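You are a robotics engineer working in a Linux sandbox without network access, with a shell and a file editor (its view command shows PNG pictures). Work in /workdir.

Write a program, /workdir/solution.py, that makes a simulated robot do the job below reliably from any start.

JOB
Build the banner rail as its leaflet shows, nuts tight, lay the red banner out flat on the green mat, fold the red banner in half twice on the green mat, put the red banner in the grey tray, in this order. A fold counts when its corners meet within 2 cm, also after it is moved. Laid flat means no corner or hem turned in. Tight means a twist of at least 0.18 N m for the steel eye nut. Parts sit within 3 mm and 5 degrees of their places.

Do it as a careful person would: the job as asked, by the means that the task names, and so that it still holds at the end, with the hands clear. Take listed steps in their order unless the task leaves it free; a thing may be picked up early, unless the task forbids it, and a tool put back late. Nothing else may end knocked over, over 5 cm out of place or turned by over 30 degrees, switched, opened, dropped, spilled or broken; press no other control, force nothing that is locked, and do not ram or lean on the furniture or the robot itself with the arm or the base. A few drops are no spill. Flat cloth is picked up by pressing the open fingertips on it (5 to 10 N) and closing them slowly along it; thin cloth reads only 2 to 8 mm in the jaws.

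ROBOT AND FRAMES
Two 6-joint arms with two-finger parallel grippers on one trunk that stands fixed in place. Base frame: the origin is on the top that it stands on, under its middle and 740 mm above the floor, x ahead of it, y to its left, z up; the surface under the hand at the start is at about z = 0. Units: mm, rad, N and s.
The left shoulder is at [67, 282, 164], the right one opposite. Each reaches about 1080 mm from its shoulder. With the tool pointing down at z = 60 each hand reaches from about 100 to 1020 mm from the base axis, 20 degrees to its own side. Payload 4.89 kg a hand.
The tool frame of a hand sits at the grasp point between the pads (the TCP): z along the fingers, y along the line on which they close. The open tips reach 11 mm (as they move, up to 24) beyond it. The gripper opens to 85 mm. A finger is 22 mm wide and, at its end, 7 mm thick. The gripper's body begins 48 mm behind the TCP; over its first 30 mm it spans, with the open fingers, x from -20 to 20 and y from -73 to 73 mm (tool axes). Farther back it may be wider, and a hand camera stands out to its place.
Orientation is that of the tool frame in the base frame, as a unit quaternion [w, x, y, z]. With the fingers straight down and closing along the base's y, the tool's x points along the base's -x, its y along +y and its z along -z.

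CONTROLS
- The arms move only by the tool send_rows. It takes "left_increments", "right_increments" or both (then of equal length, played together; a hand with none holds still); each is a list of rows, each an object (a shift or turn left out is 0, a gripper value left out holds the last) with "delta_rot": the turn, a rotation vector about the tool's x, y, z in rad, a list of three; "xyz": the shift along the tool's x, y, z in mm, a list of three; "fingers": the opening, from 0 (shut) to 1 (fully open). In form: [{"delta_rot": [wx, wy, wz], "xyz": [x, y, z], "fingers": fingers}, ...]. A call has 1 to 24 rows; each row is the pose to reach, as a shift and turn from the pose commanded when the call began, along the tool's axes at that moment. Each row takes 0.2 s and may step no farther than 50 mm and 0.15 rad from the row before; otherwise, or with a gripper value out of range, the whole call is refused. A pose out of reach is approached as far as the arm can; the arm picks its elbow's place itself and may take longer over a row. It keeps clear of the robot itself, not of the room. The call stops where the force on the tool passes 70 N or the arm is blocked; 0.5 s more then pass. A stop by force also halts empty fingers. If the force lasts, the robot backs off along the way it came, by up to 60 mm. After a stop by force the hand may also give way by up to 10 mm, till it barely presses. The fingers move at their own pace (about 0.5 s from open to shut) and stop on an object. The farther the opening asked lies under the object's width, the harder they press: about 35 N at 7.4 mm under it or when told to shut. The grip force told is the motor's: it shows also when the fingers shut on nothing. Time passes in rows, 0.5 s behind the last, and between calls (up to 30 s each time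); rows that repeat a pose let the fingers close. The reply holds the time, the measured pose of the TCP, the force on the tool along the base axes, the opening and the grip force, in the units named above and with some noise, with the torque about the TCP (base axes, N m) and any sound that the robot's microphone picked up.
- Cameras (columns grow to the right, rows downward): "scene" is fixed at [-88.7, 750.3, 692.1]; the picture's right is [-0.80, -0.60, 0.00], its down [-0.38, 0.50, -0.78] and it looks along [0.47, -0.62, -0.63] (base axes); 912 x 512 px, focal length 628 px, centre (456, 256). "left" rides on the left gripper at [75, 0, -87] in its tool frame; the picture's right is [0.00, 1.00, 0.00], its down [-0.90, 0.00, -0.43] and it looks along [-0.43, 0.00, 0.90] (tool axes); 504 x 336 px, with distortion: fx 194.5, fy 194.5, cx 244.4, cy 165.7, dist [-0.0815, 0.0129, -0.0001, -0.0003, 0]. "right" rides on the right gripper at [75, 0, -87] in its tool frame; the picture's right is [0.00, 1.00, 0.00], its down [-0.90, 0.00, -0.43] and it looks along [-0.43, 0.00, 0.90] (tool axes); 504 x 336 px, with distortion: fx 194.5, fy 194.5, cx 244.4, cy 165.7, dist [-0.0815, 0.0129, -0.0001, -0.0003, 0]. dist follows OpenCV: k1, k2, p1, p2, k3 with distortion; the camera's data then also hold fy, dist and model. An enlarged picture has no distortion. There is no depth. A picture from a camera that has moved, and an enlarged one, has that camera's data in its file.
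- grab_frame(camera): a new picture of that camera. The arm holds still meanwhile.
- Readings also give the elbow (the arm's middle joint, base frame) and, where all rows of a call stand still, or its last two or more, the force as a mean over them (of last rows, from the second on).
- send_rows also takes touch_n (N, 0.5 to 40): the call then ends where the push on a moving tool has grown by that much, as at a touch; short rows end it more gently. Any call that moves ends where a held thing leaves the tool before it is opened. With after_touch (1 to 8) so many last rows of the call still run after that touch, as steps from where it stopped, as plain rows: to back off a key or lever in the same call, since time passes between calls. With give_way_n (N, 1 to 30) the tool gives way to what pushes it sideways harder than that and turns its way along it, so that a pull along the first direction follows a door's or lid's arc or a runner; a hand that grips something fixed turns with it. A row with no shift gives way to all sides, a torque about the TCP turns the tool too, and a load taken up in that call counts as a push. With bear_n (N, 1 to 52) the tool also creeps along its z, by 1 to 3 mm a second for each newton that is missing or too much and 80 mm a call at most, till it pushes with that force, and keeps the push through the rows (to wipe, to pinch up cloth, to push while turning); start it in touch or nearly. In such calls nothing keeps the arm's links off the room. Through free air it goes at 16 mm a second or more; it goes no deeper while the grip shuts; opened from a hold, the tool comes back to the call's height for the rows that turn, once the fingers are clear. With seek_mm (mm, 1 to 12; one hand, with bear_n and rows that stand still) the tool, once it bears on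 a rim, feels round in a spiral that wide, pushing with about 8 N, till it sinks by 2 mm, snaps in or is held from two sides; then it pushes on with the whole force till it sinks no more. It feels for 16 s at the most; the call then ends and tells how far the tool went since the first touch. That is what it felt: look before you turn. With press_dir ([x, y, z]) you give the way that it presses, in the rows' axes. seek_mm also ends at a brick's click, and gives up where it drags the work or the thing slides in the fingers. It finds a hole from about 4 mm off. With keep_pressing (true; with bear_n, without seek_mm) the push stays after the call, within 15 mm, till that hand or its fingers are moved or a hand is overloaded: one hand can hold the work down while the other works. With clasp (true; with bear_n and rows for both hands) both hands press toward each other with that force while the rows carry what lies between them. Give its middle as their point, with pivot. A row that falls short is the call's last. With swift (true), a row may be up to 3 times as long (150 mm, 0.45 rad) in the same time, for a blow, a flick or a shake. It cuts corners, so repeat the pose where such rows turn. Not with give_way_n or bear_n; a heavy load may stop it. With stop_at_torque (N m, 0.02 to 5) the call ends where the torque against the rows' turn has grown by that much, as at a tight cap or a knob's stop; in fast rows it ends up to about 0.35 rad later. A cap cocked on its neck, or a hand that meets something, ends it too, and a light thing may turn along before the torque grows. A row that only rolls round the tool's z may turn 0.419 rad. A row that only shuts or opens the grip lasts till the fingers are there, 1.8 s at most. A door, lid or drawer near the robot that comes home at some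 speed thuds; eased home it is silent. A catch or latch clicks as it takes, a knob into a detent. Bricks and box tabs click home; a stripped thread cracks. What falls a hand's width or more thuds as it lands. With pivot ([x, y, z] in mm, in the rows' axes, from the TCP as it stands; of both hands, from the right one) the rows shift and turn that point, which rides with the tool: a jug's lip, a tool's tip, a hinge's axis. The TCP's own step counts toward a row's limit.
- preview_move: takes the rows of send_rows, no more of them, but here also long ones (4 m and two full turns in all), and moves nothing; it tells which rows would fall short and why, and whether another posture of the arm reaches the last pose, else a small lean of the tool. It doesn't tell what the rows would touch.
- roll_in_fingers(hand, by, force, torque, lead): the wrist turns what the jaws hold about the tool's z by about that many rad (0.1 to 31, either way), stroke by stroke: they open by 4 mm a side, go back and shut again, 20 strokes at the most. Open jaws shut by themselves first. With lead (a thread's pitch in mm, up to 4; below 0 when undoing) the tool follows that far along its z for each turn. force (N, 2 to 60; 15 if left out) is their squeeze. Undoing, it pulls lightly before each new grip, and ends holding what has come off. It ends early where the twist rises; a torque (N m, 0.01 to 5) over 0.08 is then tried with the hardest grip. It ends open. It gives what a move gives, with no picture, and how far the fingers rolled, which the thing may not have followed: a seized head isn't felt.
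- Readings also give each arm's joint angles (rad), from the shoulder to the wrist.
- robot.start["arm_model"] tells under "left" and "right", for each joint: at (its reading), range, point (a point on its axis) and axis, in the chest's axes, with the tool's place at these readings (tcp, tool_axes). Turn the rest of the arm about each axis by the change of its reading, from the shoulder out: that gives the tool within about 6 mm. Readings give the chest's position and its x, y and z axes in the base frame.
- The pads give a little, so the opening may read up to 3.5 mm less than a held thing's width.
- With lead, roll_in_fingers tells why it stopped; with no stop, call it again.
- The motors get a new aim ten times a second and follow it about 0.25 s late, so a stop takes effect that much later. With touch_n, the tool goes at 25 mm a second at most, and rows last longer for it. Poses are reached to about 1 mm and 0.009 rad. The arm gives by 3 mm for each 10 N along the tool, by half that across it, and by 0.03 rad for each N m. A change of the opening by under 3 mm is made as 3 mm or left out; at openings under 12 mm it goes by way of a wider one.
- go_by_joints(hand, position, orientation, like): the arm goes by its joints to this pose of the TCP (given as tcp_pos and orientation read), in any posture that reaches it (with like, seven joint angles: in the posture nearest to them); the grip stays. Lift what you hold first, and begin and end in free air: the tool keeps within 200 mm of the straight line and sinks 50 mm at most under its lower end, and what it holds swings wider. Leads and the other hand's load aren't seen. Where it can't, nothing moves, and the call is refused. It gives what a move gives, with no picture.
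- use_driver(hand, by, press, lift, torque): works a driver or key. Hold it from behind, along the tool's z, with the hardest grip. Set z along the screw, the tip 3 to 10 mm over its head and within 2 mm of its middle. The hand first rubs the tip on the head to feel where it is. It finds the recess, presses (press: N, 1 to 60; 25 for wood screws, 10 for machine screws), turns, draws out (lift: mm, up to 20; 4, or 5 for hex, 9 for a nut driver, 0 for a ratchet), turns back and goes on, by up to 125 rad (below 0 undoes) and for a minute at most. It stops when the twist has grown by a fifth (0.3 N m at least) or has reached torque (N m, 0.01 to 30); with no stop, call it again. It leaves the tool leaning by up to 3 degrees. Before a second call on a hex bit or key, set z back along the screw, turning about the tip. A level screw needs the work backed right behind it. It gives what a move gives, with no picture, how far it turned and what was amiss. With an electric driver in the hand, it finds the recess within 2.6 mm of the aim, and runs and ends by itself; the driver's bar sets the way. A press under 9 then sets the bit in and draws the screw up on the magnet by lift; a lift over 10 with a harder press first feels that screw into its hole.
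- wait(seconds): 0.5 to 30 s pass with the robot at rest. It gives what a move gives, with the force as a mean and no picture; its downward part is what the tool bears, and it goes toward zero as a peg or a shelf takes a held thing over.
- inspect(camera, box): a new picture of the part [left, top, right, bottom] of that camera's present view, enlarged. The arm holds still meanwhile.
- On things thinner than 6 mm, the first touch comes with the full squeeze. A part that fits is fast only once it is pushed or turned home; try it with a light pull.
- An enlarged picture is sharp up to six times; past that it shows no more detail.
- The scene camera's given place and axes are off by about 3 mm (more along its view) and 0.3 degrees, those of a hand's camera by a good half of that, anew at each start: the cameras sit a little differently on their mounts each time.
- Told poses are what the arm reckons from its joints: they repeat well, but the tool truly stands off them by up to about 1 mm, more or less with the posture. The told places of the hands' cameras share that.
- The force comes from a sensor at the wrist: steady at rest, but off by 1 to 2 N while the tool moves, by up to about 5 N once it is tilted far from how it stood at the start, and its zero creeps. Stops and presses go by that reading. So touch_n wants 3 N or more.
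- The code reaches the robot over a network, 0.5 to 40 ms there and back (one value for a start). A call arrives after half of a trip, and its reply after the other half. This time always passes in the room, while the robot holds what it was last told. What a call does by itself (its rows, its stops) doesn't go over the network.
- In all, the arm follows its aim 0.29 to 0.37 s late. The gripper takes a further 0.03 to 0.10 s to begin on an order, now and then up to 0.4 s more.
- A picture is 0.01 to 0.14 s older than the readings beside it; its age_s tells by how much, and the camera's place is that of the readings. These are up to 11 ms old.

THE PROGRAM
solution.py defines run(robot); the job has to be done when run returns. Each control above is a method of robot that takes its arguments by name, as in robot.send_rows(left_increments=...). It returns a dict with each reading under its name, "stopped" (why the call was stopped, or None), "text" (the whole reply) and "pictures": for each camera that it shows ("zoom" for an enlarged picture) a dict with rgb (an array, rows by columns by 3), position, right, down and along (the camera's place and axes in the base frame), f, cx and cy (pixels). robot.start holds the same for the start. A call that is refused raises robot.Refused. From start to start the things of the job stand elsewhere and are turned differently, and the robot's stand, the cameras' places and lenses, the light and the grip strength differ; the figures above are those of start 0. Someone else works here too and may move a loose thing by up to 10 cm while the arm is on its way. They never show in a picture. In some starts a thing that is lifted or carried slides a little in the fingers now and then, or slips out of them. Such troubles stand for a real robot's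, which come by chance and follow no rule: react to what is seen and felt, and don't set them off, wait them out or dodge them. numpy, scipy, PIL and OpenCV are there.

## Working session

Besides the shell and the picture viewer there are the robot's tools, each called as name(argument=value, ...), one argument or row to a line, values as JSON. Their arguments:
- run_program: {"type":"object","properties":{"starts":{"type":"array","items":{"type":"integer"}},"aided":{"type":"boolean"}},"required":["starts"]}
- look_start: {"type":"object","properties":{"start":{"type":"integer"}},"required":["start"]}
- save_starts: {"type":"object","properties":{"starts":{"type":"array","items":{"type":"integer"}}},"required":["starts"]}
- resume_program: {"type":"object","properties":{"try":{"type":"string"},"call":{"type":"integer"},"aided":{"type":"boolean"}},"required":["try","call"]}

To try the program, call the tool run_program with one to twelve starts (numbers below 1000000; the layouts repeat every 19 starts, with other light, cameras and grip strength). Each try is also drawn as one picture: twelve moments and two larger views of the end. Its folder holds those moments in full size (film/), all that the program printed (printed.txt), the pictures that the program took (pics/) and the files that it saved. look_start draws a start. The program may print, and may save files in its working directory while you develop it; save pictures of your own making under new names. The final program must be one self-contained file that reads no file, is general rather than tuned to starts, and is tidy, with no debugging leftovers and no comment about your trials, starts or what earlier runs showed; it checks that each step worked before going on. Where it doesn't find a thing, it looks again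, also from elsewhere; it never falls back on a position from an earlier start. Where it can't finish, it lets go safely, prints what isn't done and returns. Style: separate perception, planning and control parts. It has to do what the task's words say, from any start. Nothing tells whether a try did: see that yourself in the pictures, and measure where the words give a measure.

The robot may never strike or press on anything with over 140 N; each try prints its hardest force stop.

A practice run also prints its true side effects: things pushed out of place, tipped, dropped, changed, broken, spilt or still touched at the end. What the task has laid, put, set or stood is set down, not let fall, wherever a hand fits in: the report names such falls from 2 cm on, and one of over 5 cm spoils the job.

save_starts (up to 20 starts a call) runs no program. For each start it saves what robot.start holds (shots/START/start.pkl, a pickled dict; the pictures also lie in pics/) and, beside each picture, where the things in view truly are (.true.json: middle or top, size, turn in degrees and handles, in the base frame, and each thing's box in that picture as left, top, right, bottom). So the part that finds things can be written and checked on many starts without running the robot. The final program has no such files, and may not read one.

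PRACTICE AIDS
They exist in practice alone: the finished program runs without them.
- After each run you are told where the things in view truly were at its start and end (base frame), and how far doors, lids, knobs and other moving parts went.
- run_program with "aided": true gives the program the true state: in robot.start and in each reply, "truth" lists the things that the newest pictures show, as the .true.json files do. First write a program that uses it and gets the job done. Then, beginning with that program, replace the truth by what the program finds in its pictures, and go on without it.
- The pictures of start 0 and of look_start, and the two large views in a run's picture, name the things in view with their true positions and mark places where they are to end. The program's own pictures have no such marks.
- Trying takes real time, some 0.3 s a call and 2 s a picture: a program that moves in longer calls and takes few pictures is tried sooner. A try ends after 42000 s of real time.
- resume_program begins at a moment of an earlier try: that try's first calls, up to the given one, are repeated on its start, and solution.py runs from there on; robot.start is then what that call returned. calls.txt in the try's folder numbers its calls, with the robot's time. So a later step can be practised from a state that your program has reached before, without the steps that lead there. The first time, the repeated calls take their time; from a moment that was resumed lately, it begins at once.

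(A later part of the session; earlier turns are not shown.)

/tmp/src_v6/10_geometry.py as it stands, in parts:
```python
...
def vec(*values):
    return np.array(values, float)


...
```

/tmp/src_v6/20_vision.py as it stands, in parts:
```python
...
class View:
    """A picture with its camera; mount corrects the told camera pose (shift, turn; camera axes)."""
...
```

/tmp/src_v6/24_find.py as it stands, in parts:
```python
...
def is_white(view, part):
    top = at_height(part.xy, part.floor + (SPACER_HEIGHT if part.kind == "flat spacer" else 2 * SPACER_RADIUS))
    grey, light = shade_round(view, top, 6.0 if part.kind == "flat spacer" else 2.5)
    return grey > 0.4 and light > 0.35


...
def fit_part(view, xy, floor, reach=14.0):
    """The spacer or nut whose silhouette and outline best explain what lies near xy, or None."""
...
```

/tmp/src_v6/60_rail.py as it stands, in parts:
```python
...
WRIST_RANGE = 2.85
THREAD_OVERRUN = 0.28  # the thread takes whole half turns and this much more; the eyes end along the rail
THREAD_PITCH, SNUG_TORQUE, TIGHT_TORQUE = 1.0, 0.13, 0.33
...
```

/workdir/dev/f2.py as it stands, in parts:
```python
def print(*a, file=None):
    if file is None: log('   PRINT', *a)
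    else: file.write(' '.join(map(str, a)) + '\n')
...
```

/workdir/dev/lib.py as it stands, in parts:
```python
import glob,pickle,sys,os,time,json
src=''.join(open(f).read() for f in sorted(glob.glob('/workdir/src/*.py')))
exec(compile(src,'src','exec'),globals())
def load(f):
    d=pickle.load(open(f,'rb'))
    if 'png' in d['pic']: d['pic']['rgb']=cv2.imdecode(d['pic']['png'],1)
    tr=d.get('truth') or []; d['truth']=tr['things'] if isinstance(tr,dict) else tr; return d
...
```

```bash
cd /workdir && sed -n 112,135p runs/036_start99/log.txt | cut -c1-200; echo ...; sed -n 200,245p runs/036_start99/log.txt | cut -c1-200; echo; echo == 100; sed -n 170,192p runs/036_start100/log.txt | cut -c1-200; echo == 104; sed -n 205,224p runs/036_start104/log.txt | cut -c1-200; echo == 113; sed -n 362,384p runs/036_start113/log.txt | cut -c1-200
```

```text
86 98.5 thread_on<fit_spacer  r(437.4,184.3,86.8) F(0.2,0.1,-0.5) T0.00 j0.82 w17.6 
87 99.4 thread_on<fit_spacer  r(437.4,184.7,80.2) F(0.1,0.3,-0.5) T0.02 j0.82 w17.6 
88 101.2 lower<thread_on touch_n=5 r(437.4,184.3,58.5) F(-0.3,0.1,0.6) T0.01 j0.82 w17.6 STOP the force on the tool changed by as much as w
   = lower -0.30
89 102.2 let_go<fit_spacer  r(437.4,184.3,58.4) F(-0.2,-0.0,0.1) T0.00 j0.82 w30.4 
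90 103.3 let_go<fit_spacer  r(438.2,184.0,108.7) F(-0.2,0.1,-1.2) T-0.02 j0.82 w30.4 
91 104.3 look_down<look_at_stud  r(458.2,183.9,115.8) F(-0.1,0.0,-1.0) T-0.01 j0.80 w30.4 
92   pic 031_look_down
   = look_at_stud ((438.1,184.3) True True)
   = fit_spacer None
   = choose_grasp [grasp lying nut right o-16 yaw1.15 lean0.00>0.00]
94 106.3 take<fetch  r(444.2,359.7,81.2) F(-0.7,-0.4,0.2) T0.00 j-0.20 w30.4 
95   pic 032_check_from_hover
   = fit_part [lying nut (449.5,373.4) 65 s0.48]
96 108.2 grip<take  r(443.0,358.7,61.1) F(-0.2,0.1,0.5) T0.01 j-0.18 w30.4 
97 110.3 grip<take touch_n=8 r(443.1,358.4,25.5) F(-0.5,0.0,0.5) T0.01 j-0.18 w30.4 
98 111.3 grip<take  r(443.1,358.4,25.5) F(-0.2,-0.1,0.4) T0.00 j-0.18 w22.1 
99 112.4 grip<take  r(443.0,358.5,57.9) F(-0.5,-0.4,-0.9) T-0.01 j-0.18 w22.1 
100 115.1 stand_up<fetch  r(244.8,39.2,142.7) F(0.5,-0.8,1.6) T0.06 j-0.80 w0.0 STOP the held thing left the tool; the commanded p
   PRINT trying again: the lying nut slipped
101 116.2 let_go<recover  r(244.8,39.3,142.6) F(0.6,-0.7,1.8) T0.05 j-0.80 w36.8 
102 117.2 let_go<recover  r(245.4,-1.2,171.9) F(0.8,-1.2,0.6) T0.09 j-0.96 w36.8 
103 119.5 search<fetch  r(450.1,170.7,360.1) F(-0.5,0.2,-0.5) T0.00 j0.80 w36.8 
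104   pic 033_search
...
164 245.5 let_go<screw_down  r(208.1,185.2,133.5) F(0.4,0.3,-0.5) T-0.02 j0.94 w40.0 
   = fit_nut None
165 247.8 look_down<look_at_stud  r(457.1,186.0,116.2) F(-0.2,-0.3,0.4) T-0.01 j0.80 w40.0 
166   pic 039_look_down
   = look_at_stud ((438.1,184.0) True True)
167 250.3 search<fetch  r(450.4,171.3,359.4) F(0.3,-0.2,-0.2) T0.01 j0.79 w40.0 
168   pic 040_search
169   pic 041_search
170   pic 042_search
171 253.6 search<fetch  r(230.5,170.6,359.7) F(0.1,-0.5,-0.1) T-0.01 j-2.13 w40.0 
172   pic 043_search
173   pic 044_search
174   pic 045_search
175   pic 046_search
   = fit_part None
176   pic 047_search
   = fit_part None
177   pic 048_search
   = fit_part [lying nut (156.8,33.4) 124 s0.41]
   = choose_grasp [grasp lying nut right o-16 yaw2.16 lean0.00>0.00]
179 258.4 take<fetch  r(166.1,20.3,80.4) F(0.3,-0.1,0.4) T0.01 j-1.13 w30.7 
180   pic 049_check_from_hover
   = fit_part None
   PRINT trying again: the lying nut is no longer where it was seen
181 261.8 look_down<look_at_stud  r(458.1,184.6,115.3) F(0.4,-0.2,0.6) T-0.01 j0.81 w30.7 
182   pic 050_look_down
   = look_at_stud ((438.2,184.2) True True)
183 263.4 search<fetch  r(450.1,170.5,360.2) F(-0.5,-0.7,-0.5) T-0.02 j0.80 w30.7 
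184   pic 051_search
185   pic 052_search
186   pic 053_search
187 266.7 search<fetch  r(230.5,169.7,360.2) F(0.1,-0.1,0.5) T-0.02 j-2.13 w30.7 
188   pic 054_search
189   pic 055_search
190   pic 056_search
191   pic 057_search
   = fit_part None
192   pic 058_search
   = fit_part [lying nut (156.6,33.4) 125 s0.41]
   = choose_grasp [grasp lying nut right o-16 yaw2.17 lean0.00>0.00]
194 270.7 take<fetch  r(165.9,19.3,80.7) F(0.2,-0.8,0.6) T0.02 j-1.14 w30.7 
195   pic 059_check_from_hover
   = fit_part None
   PRINT trying again: the lying nut is no longer where it was seen
196 275.0 look_down<look_at_stud  r(457.5,184.2,116.5) F(0.3,-0.5,0.9) T0.00 j0.80 w30.7 
197   pic 060_look_down

== 100
138 209.0 let_go<screw_down  r(257.0,235.8,84.5) F(0.2,-0.2,0.2) T0.02 j0.91 w40.0 
139 210.0 let_go<screw_down  r(257.0,235.6,134.6) F(0.1,-0.3,-0.2) T0.00 j0.91 w40.0 
   = fit_nut None
140 212.2 look_down<look_at_stud  r(505.7,237.0,116.5) F(-0.1,-0.6,-0.2) T0.00 j0.81 w40.0 
141   pic 034_look_down
   = look_at_stud ((486.7,234.4) True True)
   = choose_grasp [grasp lying nut right o-16 yaw2.93 lean0.00>0.00]
143 216.2 take<fetch  r(192.2,356.4,81.0) F(-0.1,-0.3,0.3) T0.01 j-1.70 w30.8 
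144   pic 035_check_from_hover
   = fit_part [lying nut (175.3,361.7) 168 s0.47]
145 218.7 grip<take  r(191.2,358.5,62.1) F(0.4,-0.2,0.4) T0.01 j-1.69 w30.8 
146 220.7 grip<take touch_n=8 r(190.7,357.7,25.6) F(-0.1,-0.1,0.5) T0.02 j-1.69 w30.8 
147 221.7 grip<take  r(190.7,357.7,25.7) F(-0.1,-0.2,0.5) T0.01 j-1.69 w21.6 
148 222.7 grip<take  r(190.6,357.8,59.3) F(0.1,0.1,-0.5) T0.00 j-1.69 w21.6 
149 224.1 stand_up<fetch  r(309.5,255.0,140.7) F(0.9,-0.4,-0.2) T0.01 j-1.60 w0.0 STOP the held thing left the tool; the commanded p
   PRINT trying again: the right hand did not get where it was sent
150 225.3 let_go<recover  r(309.1,255.0,140.5) F(0.3,-0.0,0.0) T0.00 j-1.60 w36.8 
151 226.3 let_go<recover  r(320.1,247.3,189.0) F(0.2,-0.4,-0.3) T-0.03 j-1.62 w36.8 
152 228.9 look_down<look_at_stud  r(507.1,234.3,115.7) F(0.3,-0.5,-0.2) T0.00 j0.80 w36.8 
153   pic 036_look_down
   = look_at_stud ((486.7,234.6) True True)
154 230.4 search<fetch  r(449.6,169.9,360.5) F(0.2,-0.2,-0.1) T0.00 j0.79 w36.8 
155   pic 037_search
== 104
169 235.8 lower<set_aside touch_n=4 r(384.4,122.3,49.4) F(-0.4,-0.7,7.7) T0.05 j0.85 w0.0 STOP the force on the tool changed by as much as w
   = lower 24.30
170 237.3 let_go<set_aside  r(384.4,122.2,49.5) F(0.4,-0.1,0.2) T0.04 j0.85 w36.8 
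171 238.4 let_go<set_aside  r(375.1,119.4,94.5) F(0.6,0.3,-0.3) T0.01 j0.86 w36.8 
   = choose_grasp [grasp lying nut right o-16 yaw6.28 lean0.00>0.00]
173 239.8 take<fetch  r(388.2,122.6,84.2) F(0.5,0.2,0.2) T0.01 j0.81 w30.8 
174   pic 036_check_from_hover
   = fit_part [lying nut (371.8,127.5) 182 s0.38]
175 241.8 grip<take  r(388.0,128.2,64.7) F(0.2,0.2,0.1) T0.01 j0.78 w30.8 
176 244.0 grip<take touch_n=8 r(388.4,128.4,28.4) F(0.6,0.2,0.3) T0.02 j0.78 w30.8 
177 245.1 grip<take  r(388.4,128.4,28.5) F(0.5,0.3,0.5) T0.01 j0.78 w21.6 
178 246.2 grip<take  r(388.2,128.5,62.1) F(0.6,0.6,-1.1) T0.00 j0.78 w21.6 
179 247.8 stand_up<fetch  r(382.2,115.2,141.2) F(-0.1,0.6,-0.8) T0.06 j1.23 w0.0 STOP the held thing left the tool; the commanded p
   PRINT trying again: the right hand did not get where it was sent
180 248.8 let_go<recover  r(382.2,115.2,141.2) F(-0.3,0.7,-0.6) T0.08 j1.23 w36.8 
181 249.9 let_go<recover  r(396.5,105.6,188.4) F(-0.6,0.9,-1.0) T0.00 j1.20 w36.8 
182 251.4 look_down<look_at_stud  r(506.1,235.1,115.8) F(0.4,-0.1,-0.3) T0.02 j0.81 w36.8 
183   pic 037_look_down
   = look_at_stud ((486.5,235.2) True True)
184 253.1 search<fetch  r(450.1,170.4,360.3) F(0.5,0.4,-0.2) T-0.01 j0.79 w36.8 
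== 113
288 439.7 screw_down<fit_nut bear_n=4 stop_at_torque=0.13 r(485.1,235.7,84.4) F(3.5,2.0,4.7) T0.04 j2.85 w6.0 
289 443.2 regrip<screw_down  r(484.6,236.0,85.2) F(2.3,0.1,0.5) T0.01 j-0.29 w6.0 
290 446.1 screw_down<fit_nut bear_n=4 stop_at_torque=0.13 r(484.7,235.9,84.7) F(0.3,1.6,4.4) T0.03 j2.85 w6.0 
291 449.4 regrip<screw_down  r(484.4,235.0,84.3) F(-0.7,-0.8,0.2) T-0.01 j-0.30 w6.0 
292 451.9 screw_down<fit_nut bear_n=4 stop_at_torque=0.13 r(484.9,235.5,84.0) F(3.4,1.4,3.4) T0.07 j2.85 w6.0 
293 455.4 regrip<screw_down  r(484.3,235.5,83.6) F(2.6,0.6,0.8) T-0.01 j-0.30 w6.0 
294 456.8 screw_down<fit_nut bear_n=4 stop_at_torque=0.13 r(484.0,235.5,83.4) F(0.1,-0.8,1.3) T-0.21 j0.65 w6.0 STOP the torque grew by the amount asked; the comm
295 457.9 tighten<screw_down  r(484.0,235.6,83.4) F(-0.6,-0.7,0.4) T0.33 j0.63 w6.0 
296 458.9 let_go<screw_down  r(484.0,235.7,83.4) F(-0.6,-0.0,0.0) T0.01 j0.64 w40.0 
297 460.0 let_go<screw_down  r(483.9,235.7,133.5) F(-0.7,0.1,-0.4) T0.00 j0.64 w40.0 
   = fit_nut None
mat [box (372.0,-103.0) 90.0 (560.0,340.0)] tray [box (328.7,-508.4) -6.0 (322.0,222.0)]
   = RAIL
298 463.3 look_over<survey  l(400.1,337.0,277.3) F(-0.3,0.3,0.2) T0.01 j-0.15 w44.0 r(361.7,-107.9,369.9) F(-0.2,0.5,0.2) T-0.01 j0.45 w44.0 
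   PRINT trying again: the right hand did not get where it was sent
299 464.2 recover<do  l(400.2,337.4,277.6) F(-0.1,0.7,-0.0) T-0.01 j-0.15 w44.0 r(362.0,-107.6,369.8) F(-0.2,0.5,0.1) T-0.01 j0.45 w44.0 
300 465.0 recover<do  l(400.2,337.4,277.6) F(0.1,0.8,-0.1) T-0.01 j-0.15 w44.0 r(362.0,-107.6,369.8) F(-0.3,0.4,0.1) T0.00 j0.45 w44.0 
301 465.9 look_over<survey  l(402.5,337.3,279.8) F(-0.3,0.2,0.6) T0.01 j-0.16 w44.0 r(353.0,-102.6,369.4) F(0.2,0.5,0.3) T-0.01 j0.51 w44.0 
302   pic 081_survey
303   pic 082_survey
304 467.4 look_over<survey  l(402.6,337.5,279.6) F(-0.3,0.2,0.6) T0.01 j-0.16 w44.0 r(493.4,-98.2,369.3) F(-0.8,0.2,0.5) T0.01 j0.39 w44.0 
305   pic 083_survey
   C survey (352,-218,4) (455,-201,4) (529,-165,4) (427,11,4) open 0.28 top 67.0
```

```bash
cd /workdir && cat dev/pk.py; cat src/22_shapes.py src/24_find.py; python dev/pk.py 3 1 runs/036_start99/048_search.pkl runs/036_start99/049_check_from_hover.pkl runs/036_start99/059_check_from_hover.pkl
```

```text
import sys,cv2,numpy as np,glob,os,pickle
def sheet(files,cols=3,scale=1.0,out='/workdir/view/a.png'):
    ims=[]
    for f in files:
        if f.endswith('.pkl'):
            d=pickle.load(open(f,'rb')); im=(cv2.imdecode(d['pic']['png'],1) if 'png' in d['pic'] else d['pic']['rgb'])[:,:,::-1].copy()
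        else: im=cv2.imread(f)
        im=cv2.resize(im,(int(504*scale),int(504*scale*im.shape[0]/im.shape[1])),interpolation=cv2.INTER_AREA if scale<=1 else cv2.INTER_CUBIC)
        tag=[p for p in f.split('/') if 'start' in p]
        cv2.putText(im,(tag[0].split('start')[1] if tag else '')+' '+os.path.basename(f)[:-4],(4,14),0,0.45,(0,255,255),1)
        ims.append(im)
    H=max(i.shape[0] for i in ims)
    ims=[np.pad(i,((0,H-i.shape[0]),(0,0),(0,0))) for i in ims]
    while len(ims)%cols: ims.append(ims[0]*0)
    cv2.imwrite(out,np.vstack([np.hstack(ims[i:i+cols]) for i in range(0,len(ims),cols)]))
if __name__=='__main__':
    sheet(sys.argv[3:],int(sys.argv[1]),float(sys.argv[2]))

# ======================================================================================
# Perception: the parts of the rail kit
# ======================================================================================

MAT_SIZE, MAT_TOP = vec(560, 340), 3.0
LEAFLET_DEPTH, LEAFLET_SLOPE = 195.0, 1.38
RAIL_SIZE, RAIL_TOP = vec(300, 30), 24.5
STUD_OFFSET, STUD_TOP = 115.0, 51.0
STRIP_SIZE, STRIP_THICKNESS = vec(300, 28), 9.0
SPACER_RADIUS, SPACER_HEIGHT = 9.0, 10.0
NUT_RADIUS, NUT_BASE_HEIGHT = 11.0, 10.2
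EYE_HEIGHT, EYE_RADIUS, EYE_WIRE = 24.4, 11.4, 2.9
NUT_DROOP = math.radians(17)


def stud(foot_z):
    def shape(eye, xy, angle):
        top = at_height(xy, STUD_TOP)
        return np.vstack([cylinder(eye, at_height(xy, foot_z), top - 0.7 * UP, 3.0, gap=0.4),
                          circle(top, UP, 2.2, 0.4)])
    return shape


def strip_end(floor):
    """The end of the strip that angle points to, placed by its hole."""
    def shape(eye, xy, angle):
        hole, along = at_height(xy, floor + STRIP_THICKNESS), at_height(direction(angle), 0)
        side, end = np.cross(UP, along) * STRIP_SIZE[1] / 2, hole + along * (STRIP_SIZE[0] / 2 - STUD_OFFSET)
        return np.vstack([circle(hole, UP, 3.7, 0.4), line(end - side, end + side, 1.0)]
                         + [line(hole + s - 25 * along, end + s, 2.0) for s in (side, -side)])
    return shape


def strip_sides(floor):
    def shape(eye, xy, angle):
        middle, along = at_height(xy, floor + STRIP_THICKNESS), at_height(direction(angle), 0)
        side = np.cross(UP, along) * STRIP_SIZE[1] / 2
        return np.vstack([line(middle + s - 20 * along, middle + s + 20 * along) for s in (side, -side)])
    return shape


def part_frame(kind, xy, angle, floor):
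    """Foot and axis of a spacer or nut, and a direction across it that lies in the plane of a nut's eye."""
    along = at_height(direction(angle), 0)
    if kind == "tipped spacer":
        return at_height(xy, floor + SPACER_RADIUS) - along * SPACER_HEIGHT / 2, along, UP
    if kind == "lying nut":
        axis = along * math.cos(NUT_DROOP) - UP * math.sin(NUT_DROOP)
        height = NUT_RADIUS * math.cos(NUT_DROOP) + NUT_BASE_HEIGHT / 2 * math.sin(NUT_DROOP)
        return at_height(xy, floor + height) - 11 * along - axis * NUT_BASE_HEIGHT / 2, axis, np.cross(UP, along)
    return at_height(xy, floor), UP, along


def eye_wire(foot, axis, side):
    return arc(foot + EYE_HEIGHT * axis, axis * EYE_RADIUS, side * EYE_RADIUS, np.arange(0, 6.28, 0.1))


def nut_edges(eye, foot, axis, side):
    def in_base(points):
        height = (points - foot) @ axis
        return ((height > 0.2) & (height < NUT_BASE_HEIGHT - 0.2)
                & (np.linalg.norm(points - foot - height[..., None] * axis, axis=-1) < NUT_RADIUS - 0.2))

    def in_eye(points):
        offset = points - foot - EYE_HEIGHT * axis
        spread = np.hypot(offset @ axis, offset @ side) - EYE_RADIUS
        return np.hypot(spread, offset @ np.cross(axis, side)) < EYE_WIRE - 0.4

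    wire = eye_wire(foot, axis, side)
    rim = np.cross(wire[:, 3:], eye - wire[:, :3])
    rim = np.pad(EYE_WIRE * rim / np.linalg.norm(rim, axis=1, keepdims=True), ((0, 0), (0, 3)))
    edges = np.vstack([cylinder(eye, foot, foot + NUT_BASE_HEIGHT * axis, NUT_RADIUS), wire + rim, wire - rim])
    rays = edges[:, None, :3] + np.arange(0, 36, 3.0)[:, None] * unit(eye - foot)
    return edges[~(in_base(rays) | in_eye(rays)).any(1)]


def part_outline(kind, floor):
    def shape(eye, xy, angle):
        foot, axis, side = part_frame(kind, xy, angle, floor)
        if "nut" in kind:
            return nut_edges(eye, foot, axis, side)
        return cylinder(eye, foot, foot + SPACER_HEIGHT * axis, SPACER_RADIUS, 3.3, 0.7)
    return shape


def part_silhouette(plan, kind, xy, angle, floor):
    """The pixels of a top view that such a part would cover, but for a face that mirrors the ground."""
    foot, axis, side = part_frame(kind, xy, angle, floor)
    radius, height = (NUT_RADIUS, NUT_BASE_HEIGHT) if "nut" in kind else (SPACER_RADIUS, SPACER_HEIGHT)
    ends = [plan.cast(circle(end, axis, radius, 2.0)[:, :3]) for end in (foot, foot + height * axis)]
    image = np.zeros(plan.seen.shape, np.uint8)
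    cv2.fillConvexPoly(image, cv2.convexHull(np.vstack(ends)), 1)
    if "nut" in kind:
        cv2.polylines(image, [plan.cast(eye_wire(foot, axis, side)[:, :3])], True, 1, int(2 * EYE_WIRE / plan.pitch) - 1)
    if kind == "lying nut" and (plan.view.eye - foot) @ axis < 0:
        cv2.fillConvexPoly(image, ends[0], 0)
    return image.astype(np.float32)


class Box:
    """A level rectangle: centre, heading of its long side and size."""

    def __init__(self, xy, angle, size):
        self.xy, self.angle, self.size = np.asarray(xy, float), angle, np.asarray(size, float)
        self.basis = np.array([direction(angle), across(direction(angle))])

    def point(self, along, side=0.0):
        return self.xy + vec(along, side) @ self.basis

    def local(self, points):
        return (np.asarray(points, float)[..., :2] - self.xy) @ self.basis.T

    def outside(self, points):
        """How far the points lie outside; below 0 within."""
        return (np.abs(self.local(points)) - self.size / 2).max(-1)


def box_round(plan, mask):
    (x, y), size, degrees = cv2.minAreaRect(np.argwhere(mask)[:, ::-1].astype(np.float32))
    angle = heading(plan.basis[0]) + math.radians(degrees) + (math.pi / 2 if size[0] < size[1] else 0)
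    return Box(plan.point((x, y)), wrap(angle, math.pi), (vec(max(size), min(size)) + 1) * plan.pitch)


def find_mat(views):
    plans = [Plan(view, vec(380, 0), vec(450, 700), MAT_TOP, 2.0) for view in views]
    green = np.any([plan.seen & (plan.colours()[0] < -0.4) for plan in plans], 0)
    green = largest(morph(morph(green, cv2.MORPH_CLOSE, 2), cv2.MORPH_OPEN, 3))
    if green.any():
        box = box_round(plans[0], green)
        if np.abs(box.size - MAT_SIZE).max() < 25:
            return Box(box.xy, wrap(box.angle - math.pi / 2, math.pi) + math.pi / 2, MAT_SIZE)
    return None


def find_leaflet(view, mat):
    """The ground under the leaflet's stand, which rises from the box's near side; None if unseen."""
    plan = Plan(view, mat.xy + vec(250, 250), vec(200, 400), 0.0, 2.0)
    hues, grey, light = plan.colours()
    paper = morph(plan.seen & (grey > 0.5) & (light > 0.2) & (np.abs(hues) < 0.3), cv2.MORPH_CLOSE, 4)
    paper = largest(morph(paper, cv2.MORPH_OPEN, 11))
    rows = np.flatnonzero(paper.any(1))
    if len(rows) < 60:
        return None
    front = plan.point(np.c_[paper.argmax(1)[rows], rows])
    front = front[front[:, 0] < np.percentile(front[:, 0], 30) + 15]
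    dx, dy, x, y = cv2.fitLine(front.astype(np.float32), cv2.DIST_L1, 0, 0.01, 0.01).ravel()
    edge = Box((x, y), wrap(math.atan2(dy, dx) - math.pi / 2, math.pi) + math.pi / 2, (0, 0))
    span = edge.local(front)[:, 0]
    return Box(edge.point((span.max() + span.min()) / 2, -LEAFLET_DEPTH / 2), edge.angle,
               (np.ptp(span) + 20, LEAFLET_DEPTH))


def find_bar(views, z, size, bright):
    """The best match for a long grey bar, bright or dark, whose top lies at this height."""
    pitch, total, count = 2.5, 0.0, 0.0
    for view in views:
        plan = Plan(view, vec(330, 150), 560, z, pitch)
        hues, grey, light = plan.colours()
        match = np.clip(2.5 * grey - 0.9, 0, 1) * (np.abs(hues) < 0.3) * ((light > 0.22) == bright)
        total, count = total + match * plan.seen, count + plan.seen
    image = np.where(count > 0, total / np.maximum(count, 1), 0.5).astype(np.float32)
    middle, (length, width) = image.shape[0] // 2, np.round(size / pitch).astype(int)
    best = (0.0, None)
    for degrees in np.arange(-90, 90, 1.5):
        spin = cv2.getRotationMatrix2D((middle, middle), degrees, 1)
        turned = cv2.warpAffine(image, spin, image.shape)
        flank, gap = cv2.blur(turned, (length + 1, 3)), width // 2 + 5
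        scores = cv2.blur(turned, (length + 1, width | 1)) - np.maximum(np.roll(flank, gap, 0), np.roll(flank, -gap, 0))
        if scores.max() > best[0]:
            xy = plan.point(cv2.invertAffineTransform(spin) @ np.r_[peak(scores), 1])
            best = (scores.max(), Box(xy, math.radians(degrees), size))
    return best[1] if best[0] > 0.5 else None


def find_specks(view, centre, half, covered, posts):
    """Places of small things that stand out from the table or the mat, clear of covered boxes and of posts."""
    plan = Plan(view, centre, half, 6.0, 1.0)
    hues, grey, light = plan.colours()
    mat, table = hues < -0.4, (np.abs(hues) < 0.25) & (np.abs(grey) < 0.3)
    ground = morph(plan.seen & (mat | table), cv2.MORPH_OPEN, 4)
    banner = morph(morph(hues > 0.35, cv2.MORPH_OPEN, 4), cv2.MORPH_DILATE, 8)
    inside = morph(hull(ground), cv2.MORPH_ERODE, 3) & ~banner
    for box in covered:
        inside &= box.outside(plan.xy) > 0
    for base in ARM_BASE.values():
        inside &= np.linalg.norm(plan.xy - base, axis=-1) > 85
    for top in posts:
        shadow = np.zeros(inside.shape, np.uint8)
        cv2.line(shadow, *map(tuple, plan.cast([at_height(top, RAIL_TOP), top]).tolist()), 1, 44)
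        inside &= shadow == 0
    odd = morph(inside & (grey > 0.35) & (np.abs(hues) < 0.3), cv2.MORPH_OPEN, 1)
    labels, _ = ndimage.label(morph(odd, cv2.MORPH_CLOSE, 4))
    specks = []
    for index, window in enumerate(ndimage.find_objects(labels), 1):
        pixels = np.argwhere(labels[window] == index)[:, ::-1] + (window[1].start, window[0].start)
        size = sorted(cv2.minAreaRect(pixels.astype(np.float32))[1])
        if len(pixels) > 70 and size[0] > 7 and 12 < size[1] < 60:
            specks.append(plan.point(pixels.mean(0)))
    return specks


def shade_round(view, point, radius):
    """The median greyness and lightness (over that of the table) on a level circle round a point."""
    plan = Plan(view, point, 45, point[2], 0.5)
    _, grey, light = plan.colours()
    ring = np.abs(np.linalg.norm(plan.xy - point[:2], axis=-1) - radius) < 0.8
    return float(np.median(grey[ring])), float(np.median(light[ring]))


def is_white(view, part):
    top = at_height(part.xy, part.floor + (SPACER_HEIGHT if part.kind == "flat spacer" else 2 * SPACER_RADIUS))
    grey, light = shade_round(view, top, 6.0 if part.kind == "flat spacer" else 2.5)
    return grey > 0.4 and light > 0.35


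PART_PERIODS = {"flat spacer": 0.0, "tipped spacer": math.pi, "lying nut": 2 * math.pi, "standing nut": math.pi}


def fit_part(view, xy, floor, reach=14.0):
    """The spacer or nut whose silhouette and outline best explain what lies near xy, or None."""
    plan = Plan(view, xy, reach + 32, floor + 8, 0.6)
    hues, grey, _ = plan.colours()
    odd = (np.clip(2 * grey - 0.3, 0, 1) * np.clip((0.55 - np.abs(hues)) / 0.2, 0, 1) * plan.seen).astype(np.float32)
    evidence, cut = 1.4 * odd - 0.4, int(reach / plan.pitch)
    found = []
    for kind, period in PART_PERIODS.items():
        leads = []
        for angle in np.arange(0, period + 0.01, 0.15):
            pattern = part_silhouette(plan, kind, xy, angle, floor)[cut:-cut, cut:-cut]
            scores = cv2.matchTemplate(evidence, pattern, cv2.TM_CCORR) / math.sqrt(pattern.sum() * 400) * plan.pitch
            leads.append((scores.max(), angle, *(xy + (peak(scores) - cut) * plan.pitch)))
        cover, angle, x, y = max(leads)
        angles = angle + vec(-0.15, 0, 0.15) if period else (0.0,)
        seen = fit_outline(view, part_outline(kind, floor), vec(x, y), 2.5, angles, 0.8)
        seen.kind, seen.floor = kind, floor
        if seen.score > 0.25 and cover > 0.2 and ("nut" in kind or is_white(view, seen)):
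            found.append((seen.score + 0.5 * cover, seen))
    return max(found, key=lambda entry: entry[0])[1] if found else None
```

View /workdir/view/a.png

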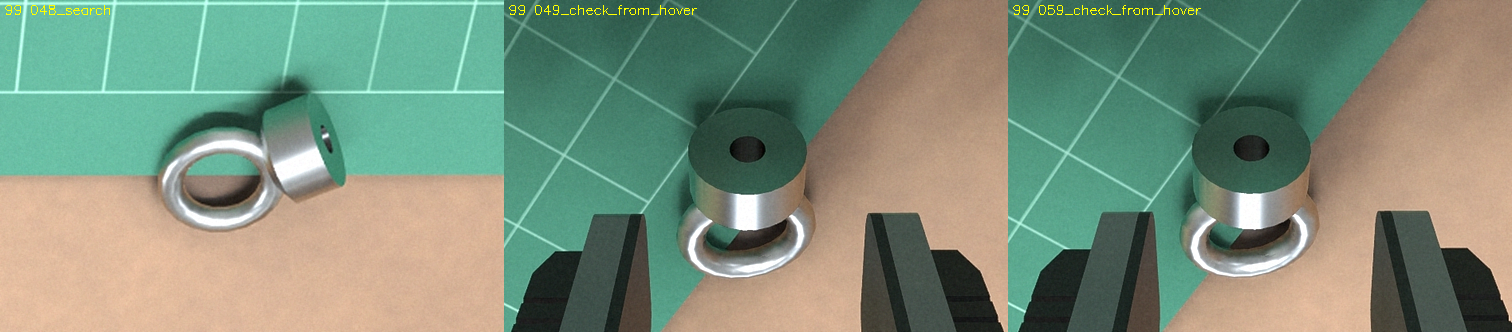

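```bash
cd /workdir && cat src/20_vision.py | sed -n 1,232p; ls dev
```

```text
# ======================================================================================
# Perception: cameras, top views and outline fitting
# ======================================================================================

FINGER_LINE = 0.13
TABLE_WARMTH, WARMTH_SPAN = 0.43, 0.48


def hue(rgb):
    """About 0 for grey and for the table, below -0.5 for the mat, above 0.3 for the banner."""
    logs = np.log(rgb.astype(np.float32) + 4)
    return logs[..., 0] + logs[..., 2] - 2 * logs[..., 1]


def warmth(rgb):
    logs = np.log(rgb.astype(np.float32) + 4)
    return logs[..., 0] - logs[..., 2]


def lightness(rgb):
    return np.log(rgb.astype(np.float32).mean(-1) + 4)


def disc(radius):
    size = 2 * max(1, int(round(radius))) + 1
    return cv2.getStructuringElement(cv2.MORPH_ELLIPSE, (size, size))


def morph(mask, operation, radius):
    return cv2.morphologyEx(mask.astype(np.uint8), operation, disc(radius)) > 0


def largest(mask):
    labels, count = ndimage.label(mask)
    return labels == 1 + np.bincount(labels.ravel(), minlength=2)[1:].argmax() if count else mask


def hull(mask):
    filled = np.zeros(mask.shape, np.uint8)
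    if mask.any():
        cv2.fillConvexPoly(filled, cv2.convexHull(np.argwhere(mask)[:, ::-1].astype(np.int32)), 1)
    return filled > 0


class View:
    """A picture with its camera; mount corrects the told camera pose (shift, turn; camera axes)."""

    def __init__(self, picture, mount=np.zeros(6)):
        self.picture = picture
        self.rgb = np.asarray(picture["rgb"])[:, :, :3]
        told = np.array([picture["right"], picture["down"], picture["along"]], float).T
        self.eye = np.array(picture["position"], float) + told @ mount[:3]
        self.axes = told @ turn(mount[3:])
        self.focal = vec(picture["f"], picture.get("fy", picture["f"]))
        self.centre = vec(picture["cx"], picture["cy"]) - 0.5
        self.radial = np.array(picture.get("dist", [0, 0]), float)[:2]
        self.tensors = {}

    def project(self, points):
        local = (np.asarray(points, float) - self.eye) @ self.axes
        xy = local[..., :2] / np.maximum(local[..., 2:], 1.0)
        r2 = np.minimum((xy ** 2).sum(-1, keepdims=True), 9.0)
        return xy * (1 + self.radial[0] * r2 + self.radial[1] * r2 ** 2) * self.focal + self.centre

    def scale(self, point):
        """Pixels to a millimetre at this point."""
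        return self.focal[0] / max(1.0, (np.asarray(point, float) - self.eye) @ self.axes[:, 2])

    def shows(self, pixels, past_fingers=False):
        """Which pixels lie in the picture, and as a rule above the hand's own fingers."""
        height, width = self.rgb.shape[:2]
        bottom = height - 1 if past_fingers else min(height - 1, self.centre[1] + FINGER_LINE * self.focal[1])
        return (pixels[..., 0] >= 1) & (pixels[..., 0] <= width - 2) & (pixels[..., 1] >= 1) & (pixels[..., 1] <= bottom - 1)

    def edge_strength(self, pixels, normals, blur):
        """How clearly (0 to 1) the picture has an edge across the normals at these pixels."""
        blur = round(blur, 1)
        if blur not in self.tensors:
            image = np.log(self.rgb.astype(np.float32) + 25.0)
            gx, gy = (ndimage.gaussian_filter(image, (blur, blur, 0), order=order) * (2.5 * blur)
                      for order in ((0, 1, 0), (1, 0, 0)))
            self.tensors[blur] = [(a * b).mean(2) for a, b in ((gx, gx), (gx, gy), (gy, gy))]
        where = [pixels[..., 1], pixels[..., 0]]
        xx, xy, yy = (ndimage.map_coordinates(t, where, order=1) for t in self.tensors[blur])
        nx, ny = normals[..., 0], normals[..., 1]
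        over = np.maximum(xx * nx * nx + 2 * xy * nx * ny + yy * ny * ny, 0)
        strength = np.maximum(np.sqrt(over) - np.sqrt(np.maximum(xx + yy - over, 0)), 0)
        return strength / (strength + 0.15)


class Plan:
    """A picture laid out on a level plane; columns run along angle, rows across it."""

    def __init__(self, view, centre, half, z, pitch, angle=0.0):
        self.view, self.z, self.pitch = view, z, pitch
        self.basis = np.array([direction(angle), across(direction(angle))])
        count = np.round(np.ones(2) * half / pitch).astype(int)
        self.origin = np.asarray(centre[:2], float) - (count * pitch) @ self.basis
        self.xy = self.point(np.stack(np.meshgrid(*(np.arange(2 * n + 1) for n in count)), -1))
        pixels = view.project(np.dstack([self.xy, np.full(self.xy.shape[:2], z)])).astype(np.float32)
        shrink = pitch * view.scale(at_height(centre, z))
        source = cv2.GaussianBlur(view.rgb, (0, 0), 0.4 * shrink) if shrink > 1.5 else view.rgb
        self.rgb = cv2.remap(source, pixels[..., 0], pixels[..., 1], cv2.INTER_LINEAR,
                             borderMode=cv2.BORDER_REPLICATE)
        self.seen = view.shows(pixels)

    def colours(self):
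        """Hue, greyness (0 on the table, 1 on grey things) and lightness over that of the table."""
        rgb = cv2.GaussianBlur(self.rgb, (0, 0), 0.7)
        hues, warm, light = hue(rgb), warmth(rgb), lightness(rgb)
        table = self.seen & (np.abs(hues) < 0.2) & (np.abs(warm - TABLE_WARMTH) < 0.2)
        if table.sum() < 200:
            return hues, (TABLE_WARMTH - warm) / WARMTH_SPAN, light - np.median(light)
        return (hues - np.median(hues[table]), (np.median(warm[table]) - warm) / WARMTH_SPAN,
                light - np.median(light[table]))

    def point(self, pixels):
        return self.origin + (np.asarray(pixels, float) * self.pitch) @ self.basis

    def pixel(self, points):
        return (np.asarray(points, float)[..., :2] - self.origin) @ self.basis.T / self.pitch

    def cast(self, points):
        """The pixels at which points above or below the plane appear."""
        rays = np.asarray(points, float) - self.view.eye
        ground = self.view.eye + rays * (self.z - self.view.eye[2]) / rays[..., 2:]
        return np.round(self.pixel(ground)).astype(np.int32)


def arc(centre, u, v, angles):
    """Points and tangents of a circle spanned by the radii u and v."""
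    c, s = np.cos(angles)[:, None], np.sin(angles)[:, None]
    return np.hstack([centre + c * u + s * v, (c * v - s * u) / norm(u)])


def line(a, b, gap=1.0):
    shares = np.linspace(0.05, 0.95, max(2, int(norm(b - a) / gap)))[:, None]
    return np.hstack([a + shares * (b - a), np.tile(unit(b - a), (len(shares), 1))])


def circle(centre, axis, radius, gap=1.0):
    u = unit(np.cross(axis, vec(0.3, 0.9, 0.1))) * radius
    return arc(centre, u, np.cross(axis, u), np.linspace(0, 2 * math.pi, int(6.3 * radius / gap), endpoint=False))


def cylinder(eye, foot, top, radius, bore=0.0, gap=1.0):
    """The visible edges of a cylinder, as points with tangents."""
    near, far = (top, foot) if (eye - top) @ (top - foot) > (eye - foot) @ (foot - top) else (foot, top)
    axis = unit(near - far)
    side = unit(np.cross(axis, eye - near)) * radius
    front = np.cross(side, axis)
    half = np.linspace(-1.5, 1.5, int(3 * radius / gap))
    slant = norm(np.cross(axis, unit(eye - near)))
    edges = [circle(near, axis, radius, gap), arc(far, front, side, half)]
    edges += [line(far + s, near + s, gap / max(slant, 0.05)) for s in (side, -side)]
    if bore and slant < 0.97:
        edges.append(circle(near, axis, bore, gap))
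    return np.vstack(edges)


def outline_score(view, edges, blur, shifts=np.zeros((1, 2))):
    """The mean edge strength along the edges, for each level shift of them."""
    middle = edges[:, :3].mean(0)
    pixels = view.project(edges[:, :3])
    run = view.project(edges[:, :3] + 0.2 * edges[:, 3:]) - pixels
    normals = run[:, ::-1] * (1, -1) / np.maximum(np.linalg.norm(run, axis=1, keepdims=True), 1e-6)
    moves = view.project(middle + np.pad(shifts, ((0, 0), (0, 1)))) - view.project(middle)
    blur = max(0.9, blur * view.scale(middle))
    return view.edge_strength(pixels + moves[:, None], normals, blur).mean(1)


class Sighting:
    """Where a thing was seen: its place on the table, its heading and how well the outline fitted."""

    def __init__(self, xy, angle, score=1.0, kind="", floor=0.0):
        self.xy, self.angle, self.score, self.kind, self.floor = np.asarray(xy, float), angle, score, kind, floor


def fit_outline(view, shape, xy, reach, angles=(0.0,), blur=0.8):
    """Searches round xy, and over the angles, for the pose at which shape(eye, xy, angle) fits best."""
    ticks = np.arange(-reach, reach + 0.01, 1.3 * blur)
    shifts = np.stack(np.meshgrid(ticks, ticks), -1).reshape(-1, 2)
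    leads = []
    for angle in angles:
        scores = outline_score(view, shape(view.eye, xy, angle)[::2], blur, shifts)
        leads.append((scores.max(), *(xy + shifts[scores.argmax()]), angle))
    free = 3 if len(angles) > 1 else 2
    best = None
    for lead in sorted(leads, reverse=True)[:3]:
        pose = np.array(lead[1:])
        for width in (blur, 0.25):
            def misfit(change):
                x, y, angle = pose + np.pad(change, (0, 3 - free))
                return -outline_score(view, shape(view.eye, vec(x, y), angle), width)[0]
            steps = np.vstack([np.zeros(free), np.diag(vec(1, 1, 0.07)[:free] * width)])
            found = optimize.minimize(misfit, steps[0], method="Nelder-Mead",
                                      options={"initial_simplex": steps, "xatol": 0.02, "fatol": 1e-3, "maxfev": 70})
            pose[:free] += found.x
        if best is None or -found.fun > best.score:
            best = Sighting(pose[:2], pose[2], -found.fun)
    return best


def peak(scores):
    """The column and row of the highest score, to a fraction of a pixel."""
    row, column = np.unravel_index(scores[1:-1, 1:-1].argmax(), np.array(scores.shape) - 2)
    place = []
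    for first, (a, b, c) in ((column, scores[row + 1, column:column + 3]), (row, scores[row:row + 3, column + 1])):
        place.append(first + 1 + np.clip((a - c) / (2 * min(a - 2 * b + c, -1e-9)), -1, 1))
    return np.array(place)


def calibrate_mount(pictures, spot):
    """The camera mount error that makes pictures of one patterned spot agree, and their disagreement."""
    def pattern(view, half):
        grey = np.log(Plan(view, spot, half, spot[2], 0.2).rgb.astype(np.float32).sum(2) + 30)
        return cv2.GaussianBlur(grey, (0, 0), 1.5) - cv2.GaussianBlur(grey, (0, 0), 6)

    def misfit(values):
        mount, point = values[:6], at_height(values[6:], spot[2])
        views = [View(picture, mount) for picture in pictures]
        errors = [(view.project(point) - pixel) / view.scale(point) / 0.15 for view, pixel in zip(views, pixels)]
        return np.r_[np.ravel(errors), mount[:3] / 2.0, mount[3:] / 0.003]

    told = [View(picture) for picture in pictures]
    template, pixels = pattern(told[0], 15), []
    for view in told:
        shift = peak(cv2.matchTemplate(pattern(view, 24), template, cv2.TM_CCOEFF_NORMED)) * 0.2 - 9
        pixels.append(view.project(spot + at_height(shift, 0)))
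    found = optimize.least_squares(misfit, np.r_[np.zeros(6), spot[:2]], x_scale=[1, 1, 1, 0.003, 0.003, 0.003, 1, 1])
    return found.x[:6], 0.15 * np.abs(found.fun[:-6]).max()
an1.py
an10.py
an11.py
an12.py
an13.py
an14.py
an15.py
an16.py
an2.py
an3.py
an4.py
an5.py
an6.py
an7.py
an8.py
an9.py
base0.py
bg.sh
build.sh
c1.py
c2.py
c3.py
c4.py
c5.py
cl.py
cu.py
devlib.py
e2.py
e3.py
e4.py
e5.py
e6.py
e7.py
e8.py
e9.py
f1.py
f2.py
f2a.py
f3.py
f4.py
fv.py
g1.py
g2.py
g3.py
g4.py
g5.py
g6.py
g7.py
g8.py
g8_047.py
g8_048.py
g8_049.py
g8_050.py
g8_052.py
g8_053.py
g8_054.py
g8_hem.py
g8_spine2.py
g9.py
glib.py
gm.sh
hooks.py
hp.py
last.sh
lib.py
mk.sh
mock.py
pk.py
pv.py
r1.py
r2.py
sc.py
sheet.py
sim.py
st.py
sv.py
sv2.py
t1.py
t2.py
t3.py
t4.py
t5.py
t6.py
t7.py
t8.py
t9.py
tc1.py
tm.py
tr.py
tt1.py
tt2.py
v1.py
v2.py
v3.py
```

```bash
cd /workdir && cat dev/lib.py | head -30; cat > /tmp/t99.py <<'E'
import pickle,glob,cv2,numpy as np,math
src=''.join(open(f).read() for f in sorted(glob.glob('/workdir/src/*.py')))
src=src.replace('''        if seen.score > 0.25 and cover''','''        print('   ',kind,seen.xy.round(1),round(math.degrees(seen.angle)),round(seen.score,2),round(cover,2))
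        if seen.score > 0.25 and cover''')
exec(src)
for f in ('048_search','049_check_from_hover'):
    d=pickle.load(open('/workdir/runs/036_start99/%s.pkl'%f,'rb')); p=d['pic']; p['rgb']=cv2.imdecode(p['png'],1)
    v=View(p,d['mount'])
    print([ (t['name'],t.get('centre'),t.get('yaw'),t.get('tilt')) for t in d['truth'] if 'nut' in t['name']])
    for floor,dr in ((0,17),(3,17),(3,24)):
        NUT_DROOP=math.radians(dr); print(f,floor,dr); fit_part(v,vec(156.8,33.4),floor)
E
python /tmp/t99.py 2>&1 | grep -v "spacer\|standing"; grep "^mat\|find_mat" runs/036_start99/log.txt | head -2
```

```text
import glob,pickle,sys,os,time,json
src=''.join(open(f).read() for f in sorted(glob.glob('/workdir/src/*.py')))
exec(compile(src,'src','exec'),globals())
def load(f):
    d=pickle.load(open(f,'rb'))
    if 'png' in d['pic']: d['pic']['rgb']=cv2.imdecode(d['pic']['png'],1)
    tr=d.get('truth') or []; d['truth']=tr['things'] if isinstance(tr,dict) else tr; return d
def tru(d,name): return [t for t in d['truth'] if name in t['name']]
def draw(view,edges,im=None,col=(0,255,0)):
    im=cv2.resize(view.rgb[:,:,::-1],None,fx=2,fy=2,interpolation=cv2.INTER_CUBIC) if im is None else im
    for p in view.project(edges[:,:3]): cv2.circle(im,tuple(int(round(v*2+0.5)) for v in p),1,col,-1)
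    return im
def crop(view,im,P,half,size=260):
    c=view.project(P)*2; w=half*view.scale(P)*2
    return cv2.warpAffine(im,np.array([[size/2/w,0,size/2-c[0]*size/2/w],[0,size/2/w,size/2-c[1]*size/2/w]]),(size,size))
def label(im,t):
    for k,l in enumerate(t.split('\n')): cv2.putText(im,l,(3,13+14*k),0,0.42,(0,255,255),1)
    return im
def sheet(ims,cols,out='/workdir/view/a.png'):
    H=max(i.shape[0] for i in ims); W=max(i.shape[1] for i in ims)
    ims=[np.pad(i,((0,H-i.shape[0]),(0,W-i.shape[1]),(0,0))) for i in ims]
    while len(ims)%cols: ims.append(ims[0]*0)
    cv2.imwrite(out,np.vstack([np.hstack(ims[i:i+cols]) for i in range(0,len(ims),cols)]))
np.set_printoptions(precision=2,suppress=True,linewidth=160)
def alltruth(R):
    T={}
    for f in sorted(glob.glob(R+'/*.pkl')):
        for t in load(f)['truth']: T[(t['name'],tuple(t.get('centre',t.get('top'))))]=t
    return {'truth':list(T.values())}
def rail_of(d): return np.array([t for t in d['truth'] if t['name']=='banner rail'][0]['centre'])
[('steel eye nut', [207.0, 185.0, 63.0], 11.0, 0), ('steel eye nut', [155.0, 38.0, 10.0], -144.0, 109)]
048_search 0 17
    lying nut [156.8  33.4] 124 0.41 0.77
048_search 3 17
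    lying nut [157.8  34.4] 124 0.41 0.76
048_search 3 24
    lying nut [158.9  34.3] 122 0.38 0.79
[('steel eye nut', [207.0, 185.0, 63.0], 11.0, 0), ('steel eye nut', [155.0, 38.0, 10.0], -144.0, 109)]
049_check_from_hover 0 17
    lying nut [156.3  36.9] 124 0.38 0.1
049_check_from_hover 3 17
    lying nut [157.5  35.1] 124 0.44 0.08
049_check_from_hover 3 24
    lying nut [158.   34.6] 124 0.38 0.11
   = find_mat [box (325.0,-151.0) 90.0 (560.0,340.0)]
```

```bash
cd /workdir && python - <<'E'
import pickle,glob
for R in sorted(glob.glob('runs/036_*')):
    seen={}
    for f in sorted(glob.glob(R+'/*.pkl'))[::-1]:
        d=pickle.load(open(f,'rb'))
        tr=d['truth']; tr=tr['things'] if isinstance(tr,dict) else tr
        n=[t for t in tr if 'nut' in t['name'] and t['centre'][2]>55]
        r=[t for t in tr if t['name']=='banner rail']
        if len(n)==2 and r: print(R,[(t['centre'],t['yaw']) for t in n],r[0]['centre'],r[0]['yaw']); break
E
python - <<'E'
import re
p='/workdir/src/24_find.py'; s=open(p).read()
s=s.replace('''        if seen.score > 0.25 and cover > 0.2 and ("nut" in kind or is_white(view, seen)):
            found.append((seen.score + 0.5 * cover, seen))
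''','''        merit = seen.score + 0.5 * cover
        if seen.score > 0.25 and merit > 0.37 and ("nut" in kind or is_white(view, seen)):
            found.append((merit, seen))
''')
open(p,'w').write(s)
E
```

```text
runs/036_start100 [([487.0, 235.0, 63.0], -172.0), ([256.0, 236.0, 63.0], 11.0)] [371.0, 235.0, 29.0] 0.0
runs/036_start102 [([258.0, 236.0, 63.0], 12.0), ([488.0, 234.0, 63.0], 12.0)] [373.0, 235.0, 29.0] 0.0
runs/036_start104 [([257.0, 236.0, 63.0], 11.0), ([487.0, 236.0, 63.0], -170.0)] [372.0, 236.0, 29.0] 0.0
runs/036_start106 [([256.0, 236.0, 63.0], 9.0), ([486.0, 236.0, 63.0], 9.0)] [371.0, 236.0, 29.0] 0.0
runs/036_start109 [([436.0, 186.0, 63.0], -173.0), ([206.0, 186.0, 63.0], 13.0)] [321.0, 186.0, 29.0] 0.0
runs/036_start110 [([487.0, 236.0, 63.0], 10.0), ([257.0, 236.0, 63.0], 10.0)] [372.0, 236.0, 29.0] 0.0
runs/036_start112 [([256.0, 236.0, 63.0], 13.0), ([486.0, 236.0, 63.0], 11.0)] [372.0, 236.0, 29.0] 0.0
runs/036_start113 [([256.0, 236.0, 63.0], 15.0), ([486.0, 235.0, 63.0], 12.0)] [371.0, 236.0, 29.0] 0.0
runs/036_start96 [([486.0, 236.0, 63.0], 10.0), ([256.0, 236.0, 63.0], 6.0)] [371.0, 236.0, 29.0] 0.0
runs/036_start97 [([257.0, 235.0, 63.0], 10.0), ([487.0, 235.0, 63.0], 9.0)] [372.0, 235.0, 29.0] 0.0
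runs/036_start98 [([437.0, 185.0, 63.0], 11.0), ([207.0, 186.0, 63.0], 11.0)] [322.0, 186.0, 29.0] 0.0
```

```bash
cd /workdir && sed -i 's/^THREAD_OVERRUN = 0.28/THREAD_OVERRUN = 0.1/' src/60_rail.py && grep -l "END/S" runs/0[345]*/log.txt | while read f; do awk -v f=$f '/  pic .*_survey/{p=$3} /END\/S/{print f, p, $2}' $f; done | sed 's#runs/##; s#/log.txt##' | tr '\n' ';' | cut -c1-4000
```

```text
030_start31 031_survey END/S26;030_start31 034_survey END/S24;030_start36 031_survey END/S59;030_start36 034_survey END/S64;030_start50 031_survey END/S126;030_start50 034_survey END/S126;030_start51 035_survey END/S30;030_start51 038_survey END/S30;030_start55 031_survey END/S18;030_start55 034_survey END/S19;030_start69 031_survey END/S236;030_start70 027_survey END/S42;030_start70 030_survey END/S34;030_start74 027_survey END/S137;030_start74 030_survey END/S137;030_start88 029_survey END/S138;030_start88 032_survey END/S138;030_start89 029_survey END/S18;030_start89 032_survey END/S17;036_start98 072_survey END/S20;037_start126 020_survey END/S19;037_start129 024_survey END/S59;037_start145 022_survey END/S56;038_start169 023_survey END/S79;038_start183 019_survey END/S93;038_start184 025_survey END/S117;038_start186 023_survey END/S109;039_start191 019_survey END/S68;039_start202 025_survey END/S26;039_start207 023_survey END/S173;039_start210 027_survey END/S43;039_start221 021_survey END/S42;039_start224 019_survey END/S30;039_start226 023_survey END/S29;040_start191 008_survey END/S39;041_start191 008_survey END/S213;041_start191 009_survey END/S213;042_start191 007_survey END/S87;043_start191 008_survey END/S25;044_start191 008_survey END/S99;045_start191 008_survey END/S169;046_start191 007_survey END/S214;047_start191 008_survey END/S47;048_start191 008_survey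 END/S49;049_start191 012_survey END/S43;050_start191 006_survey END/S17;051_start191 007_survey END/S61;052_start191 006_survey END/S19;053_start191 006_survey END/S24;054_start191 006_survey END/S12;055_start228 022_survey END/S15;055_start231 022_survey END/S167;055_start233 027_survey END/S11;055_start240 020_survey END/S28;055_start241 022_survey END/S12;055_start243 022_survey END/S8;056_start248 022_survey END/S31;056_start250 022_survey END/S169;056_start267 024_survey END/S21;056_start281 020_survey END/S35;
```

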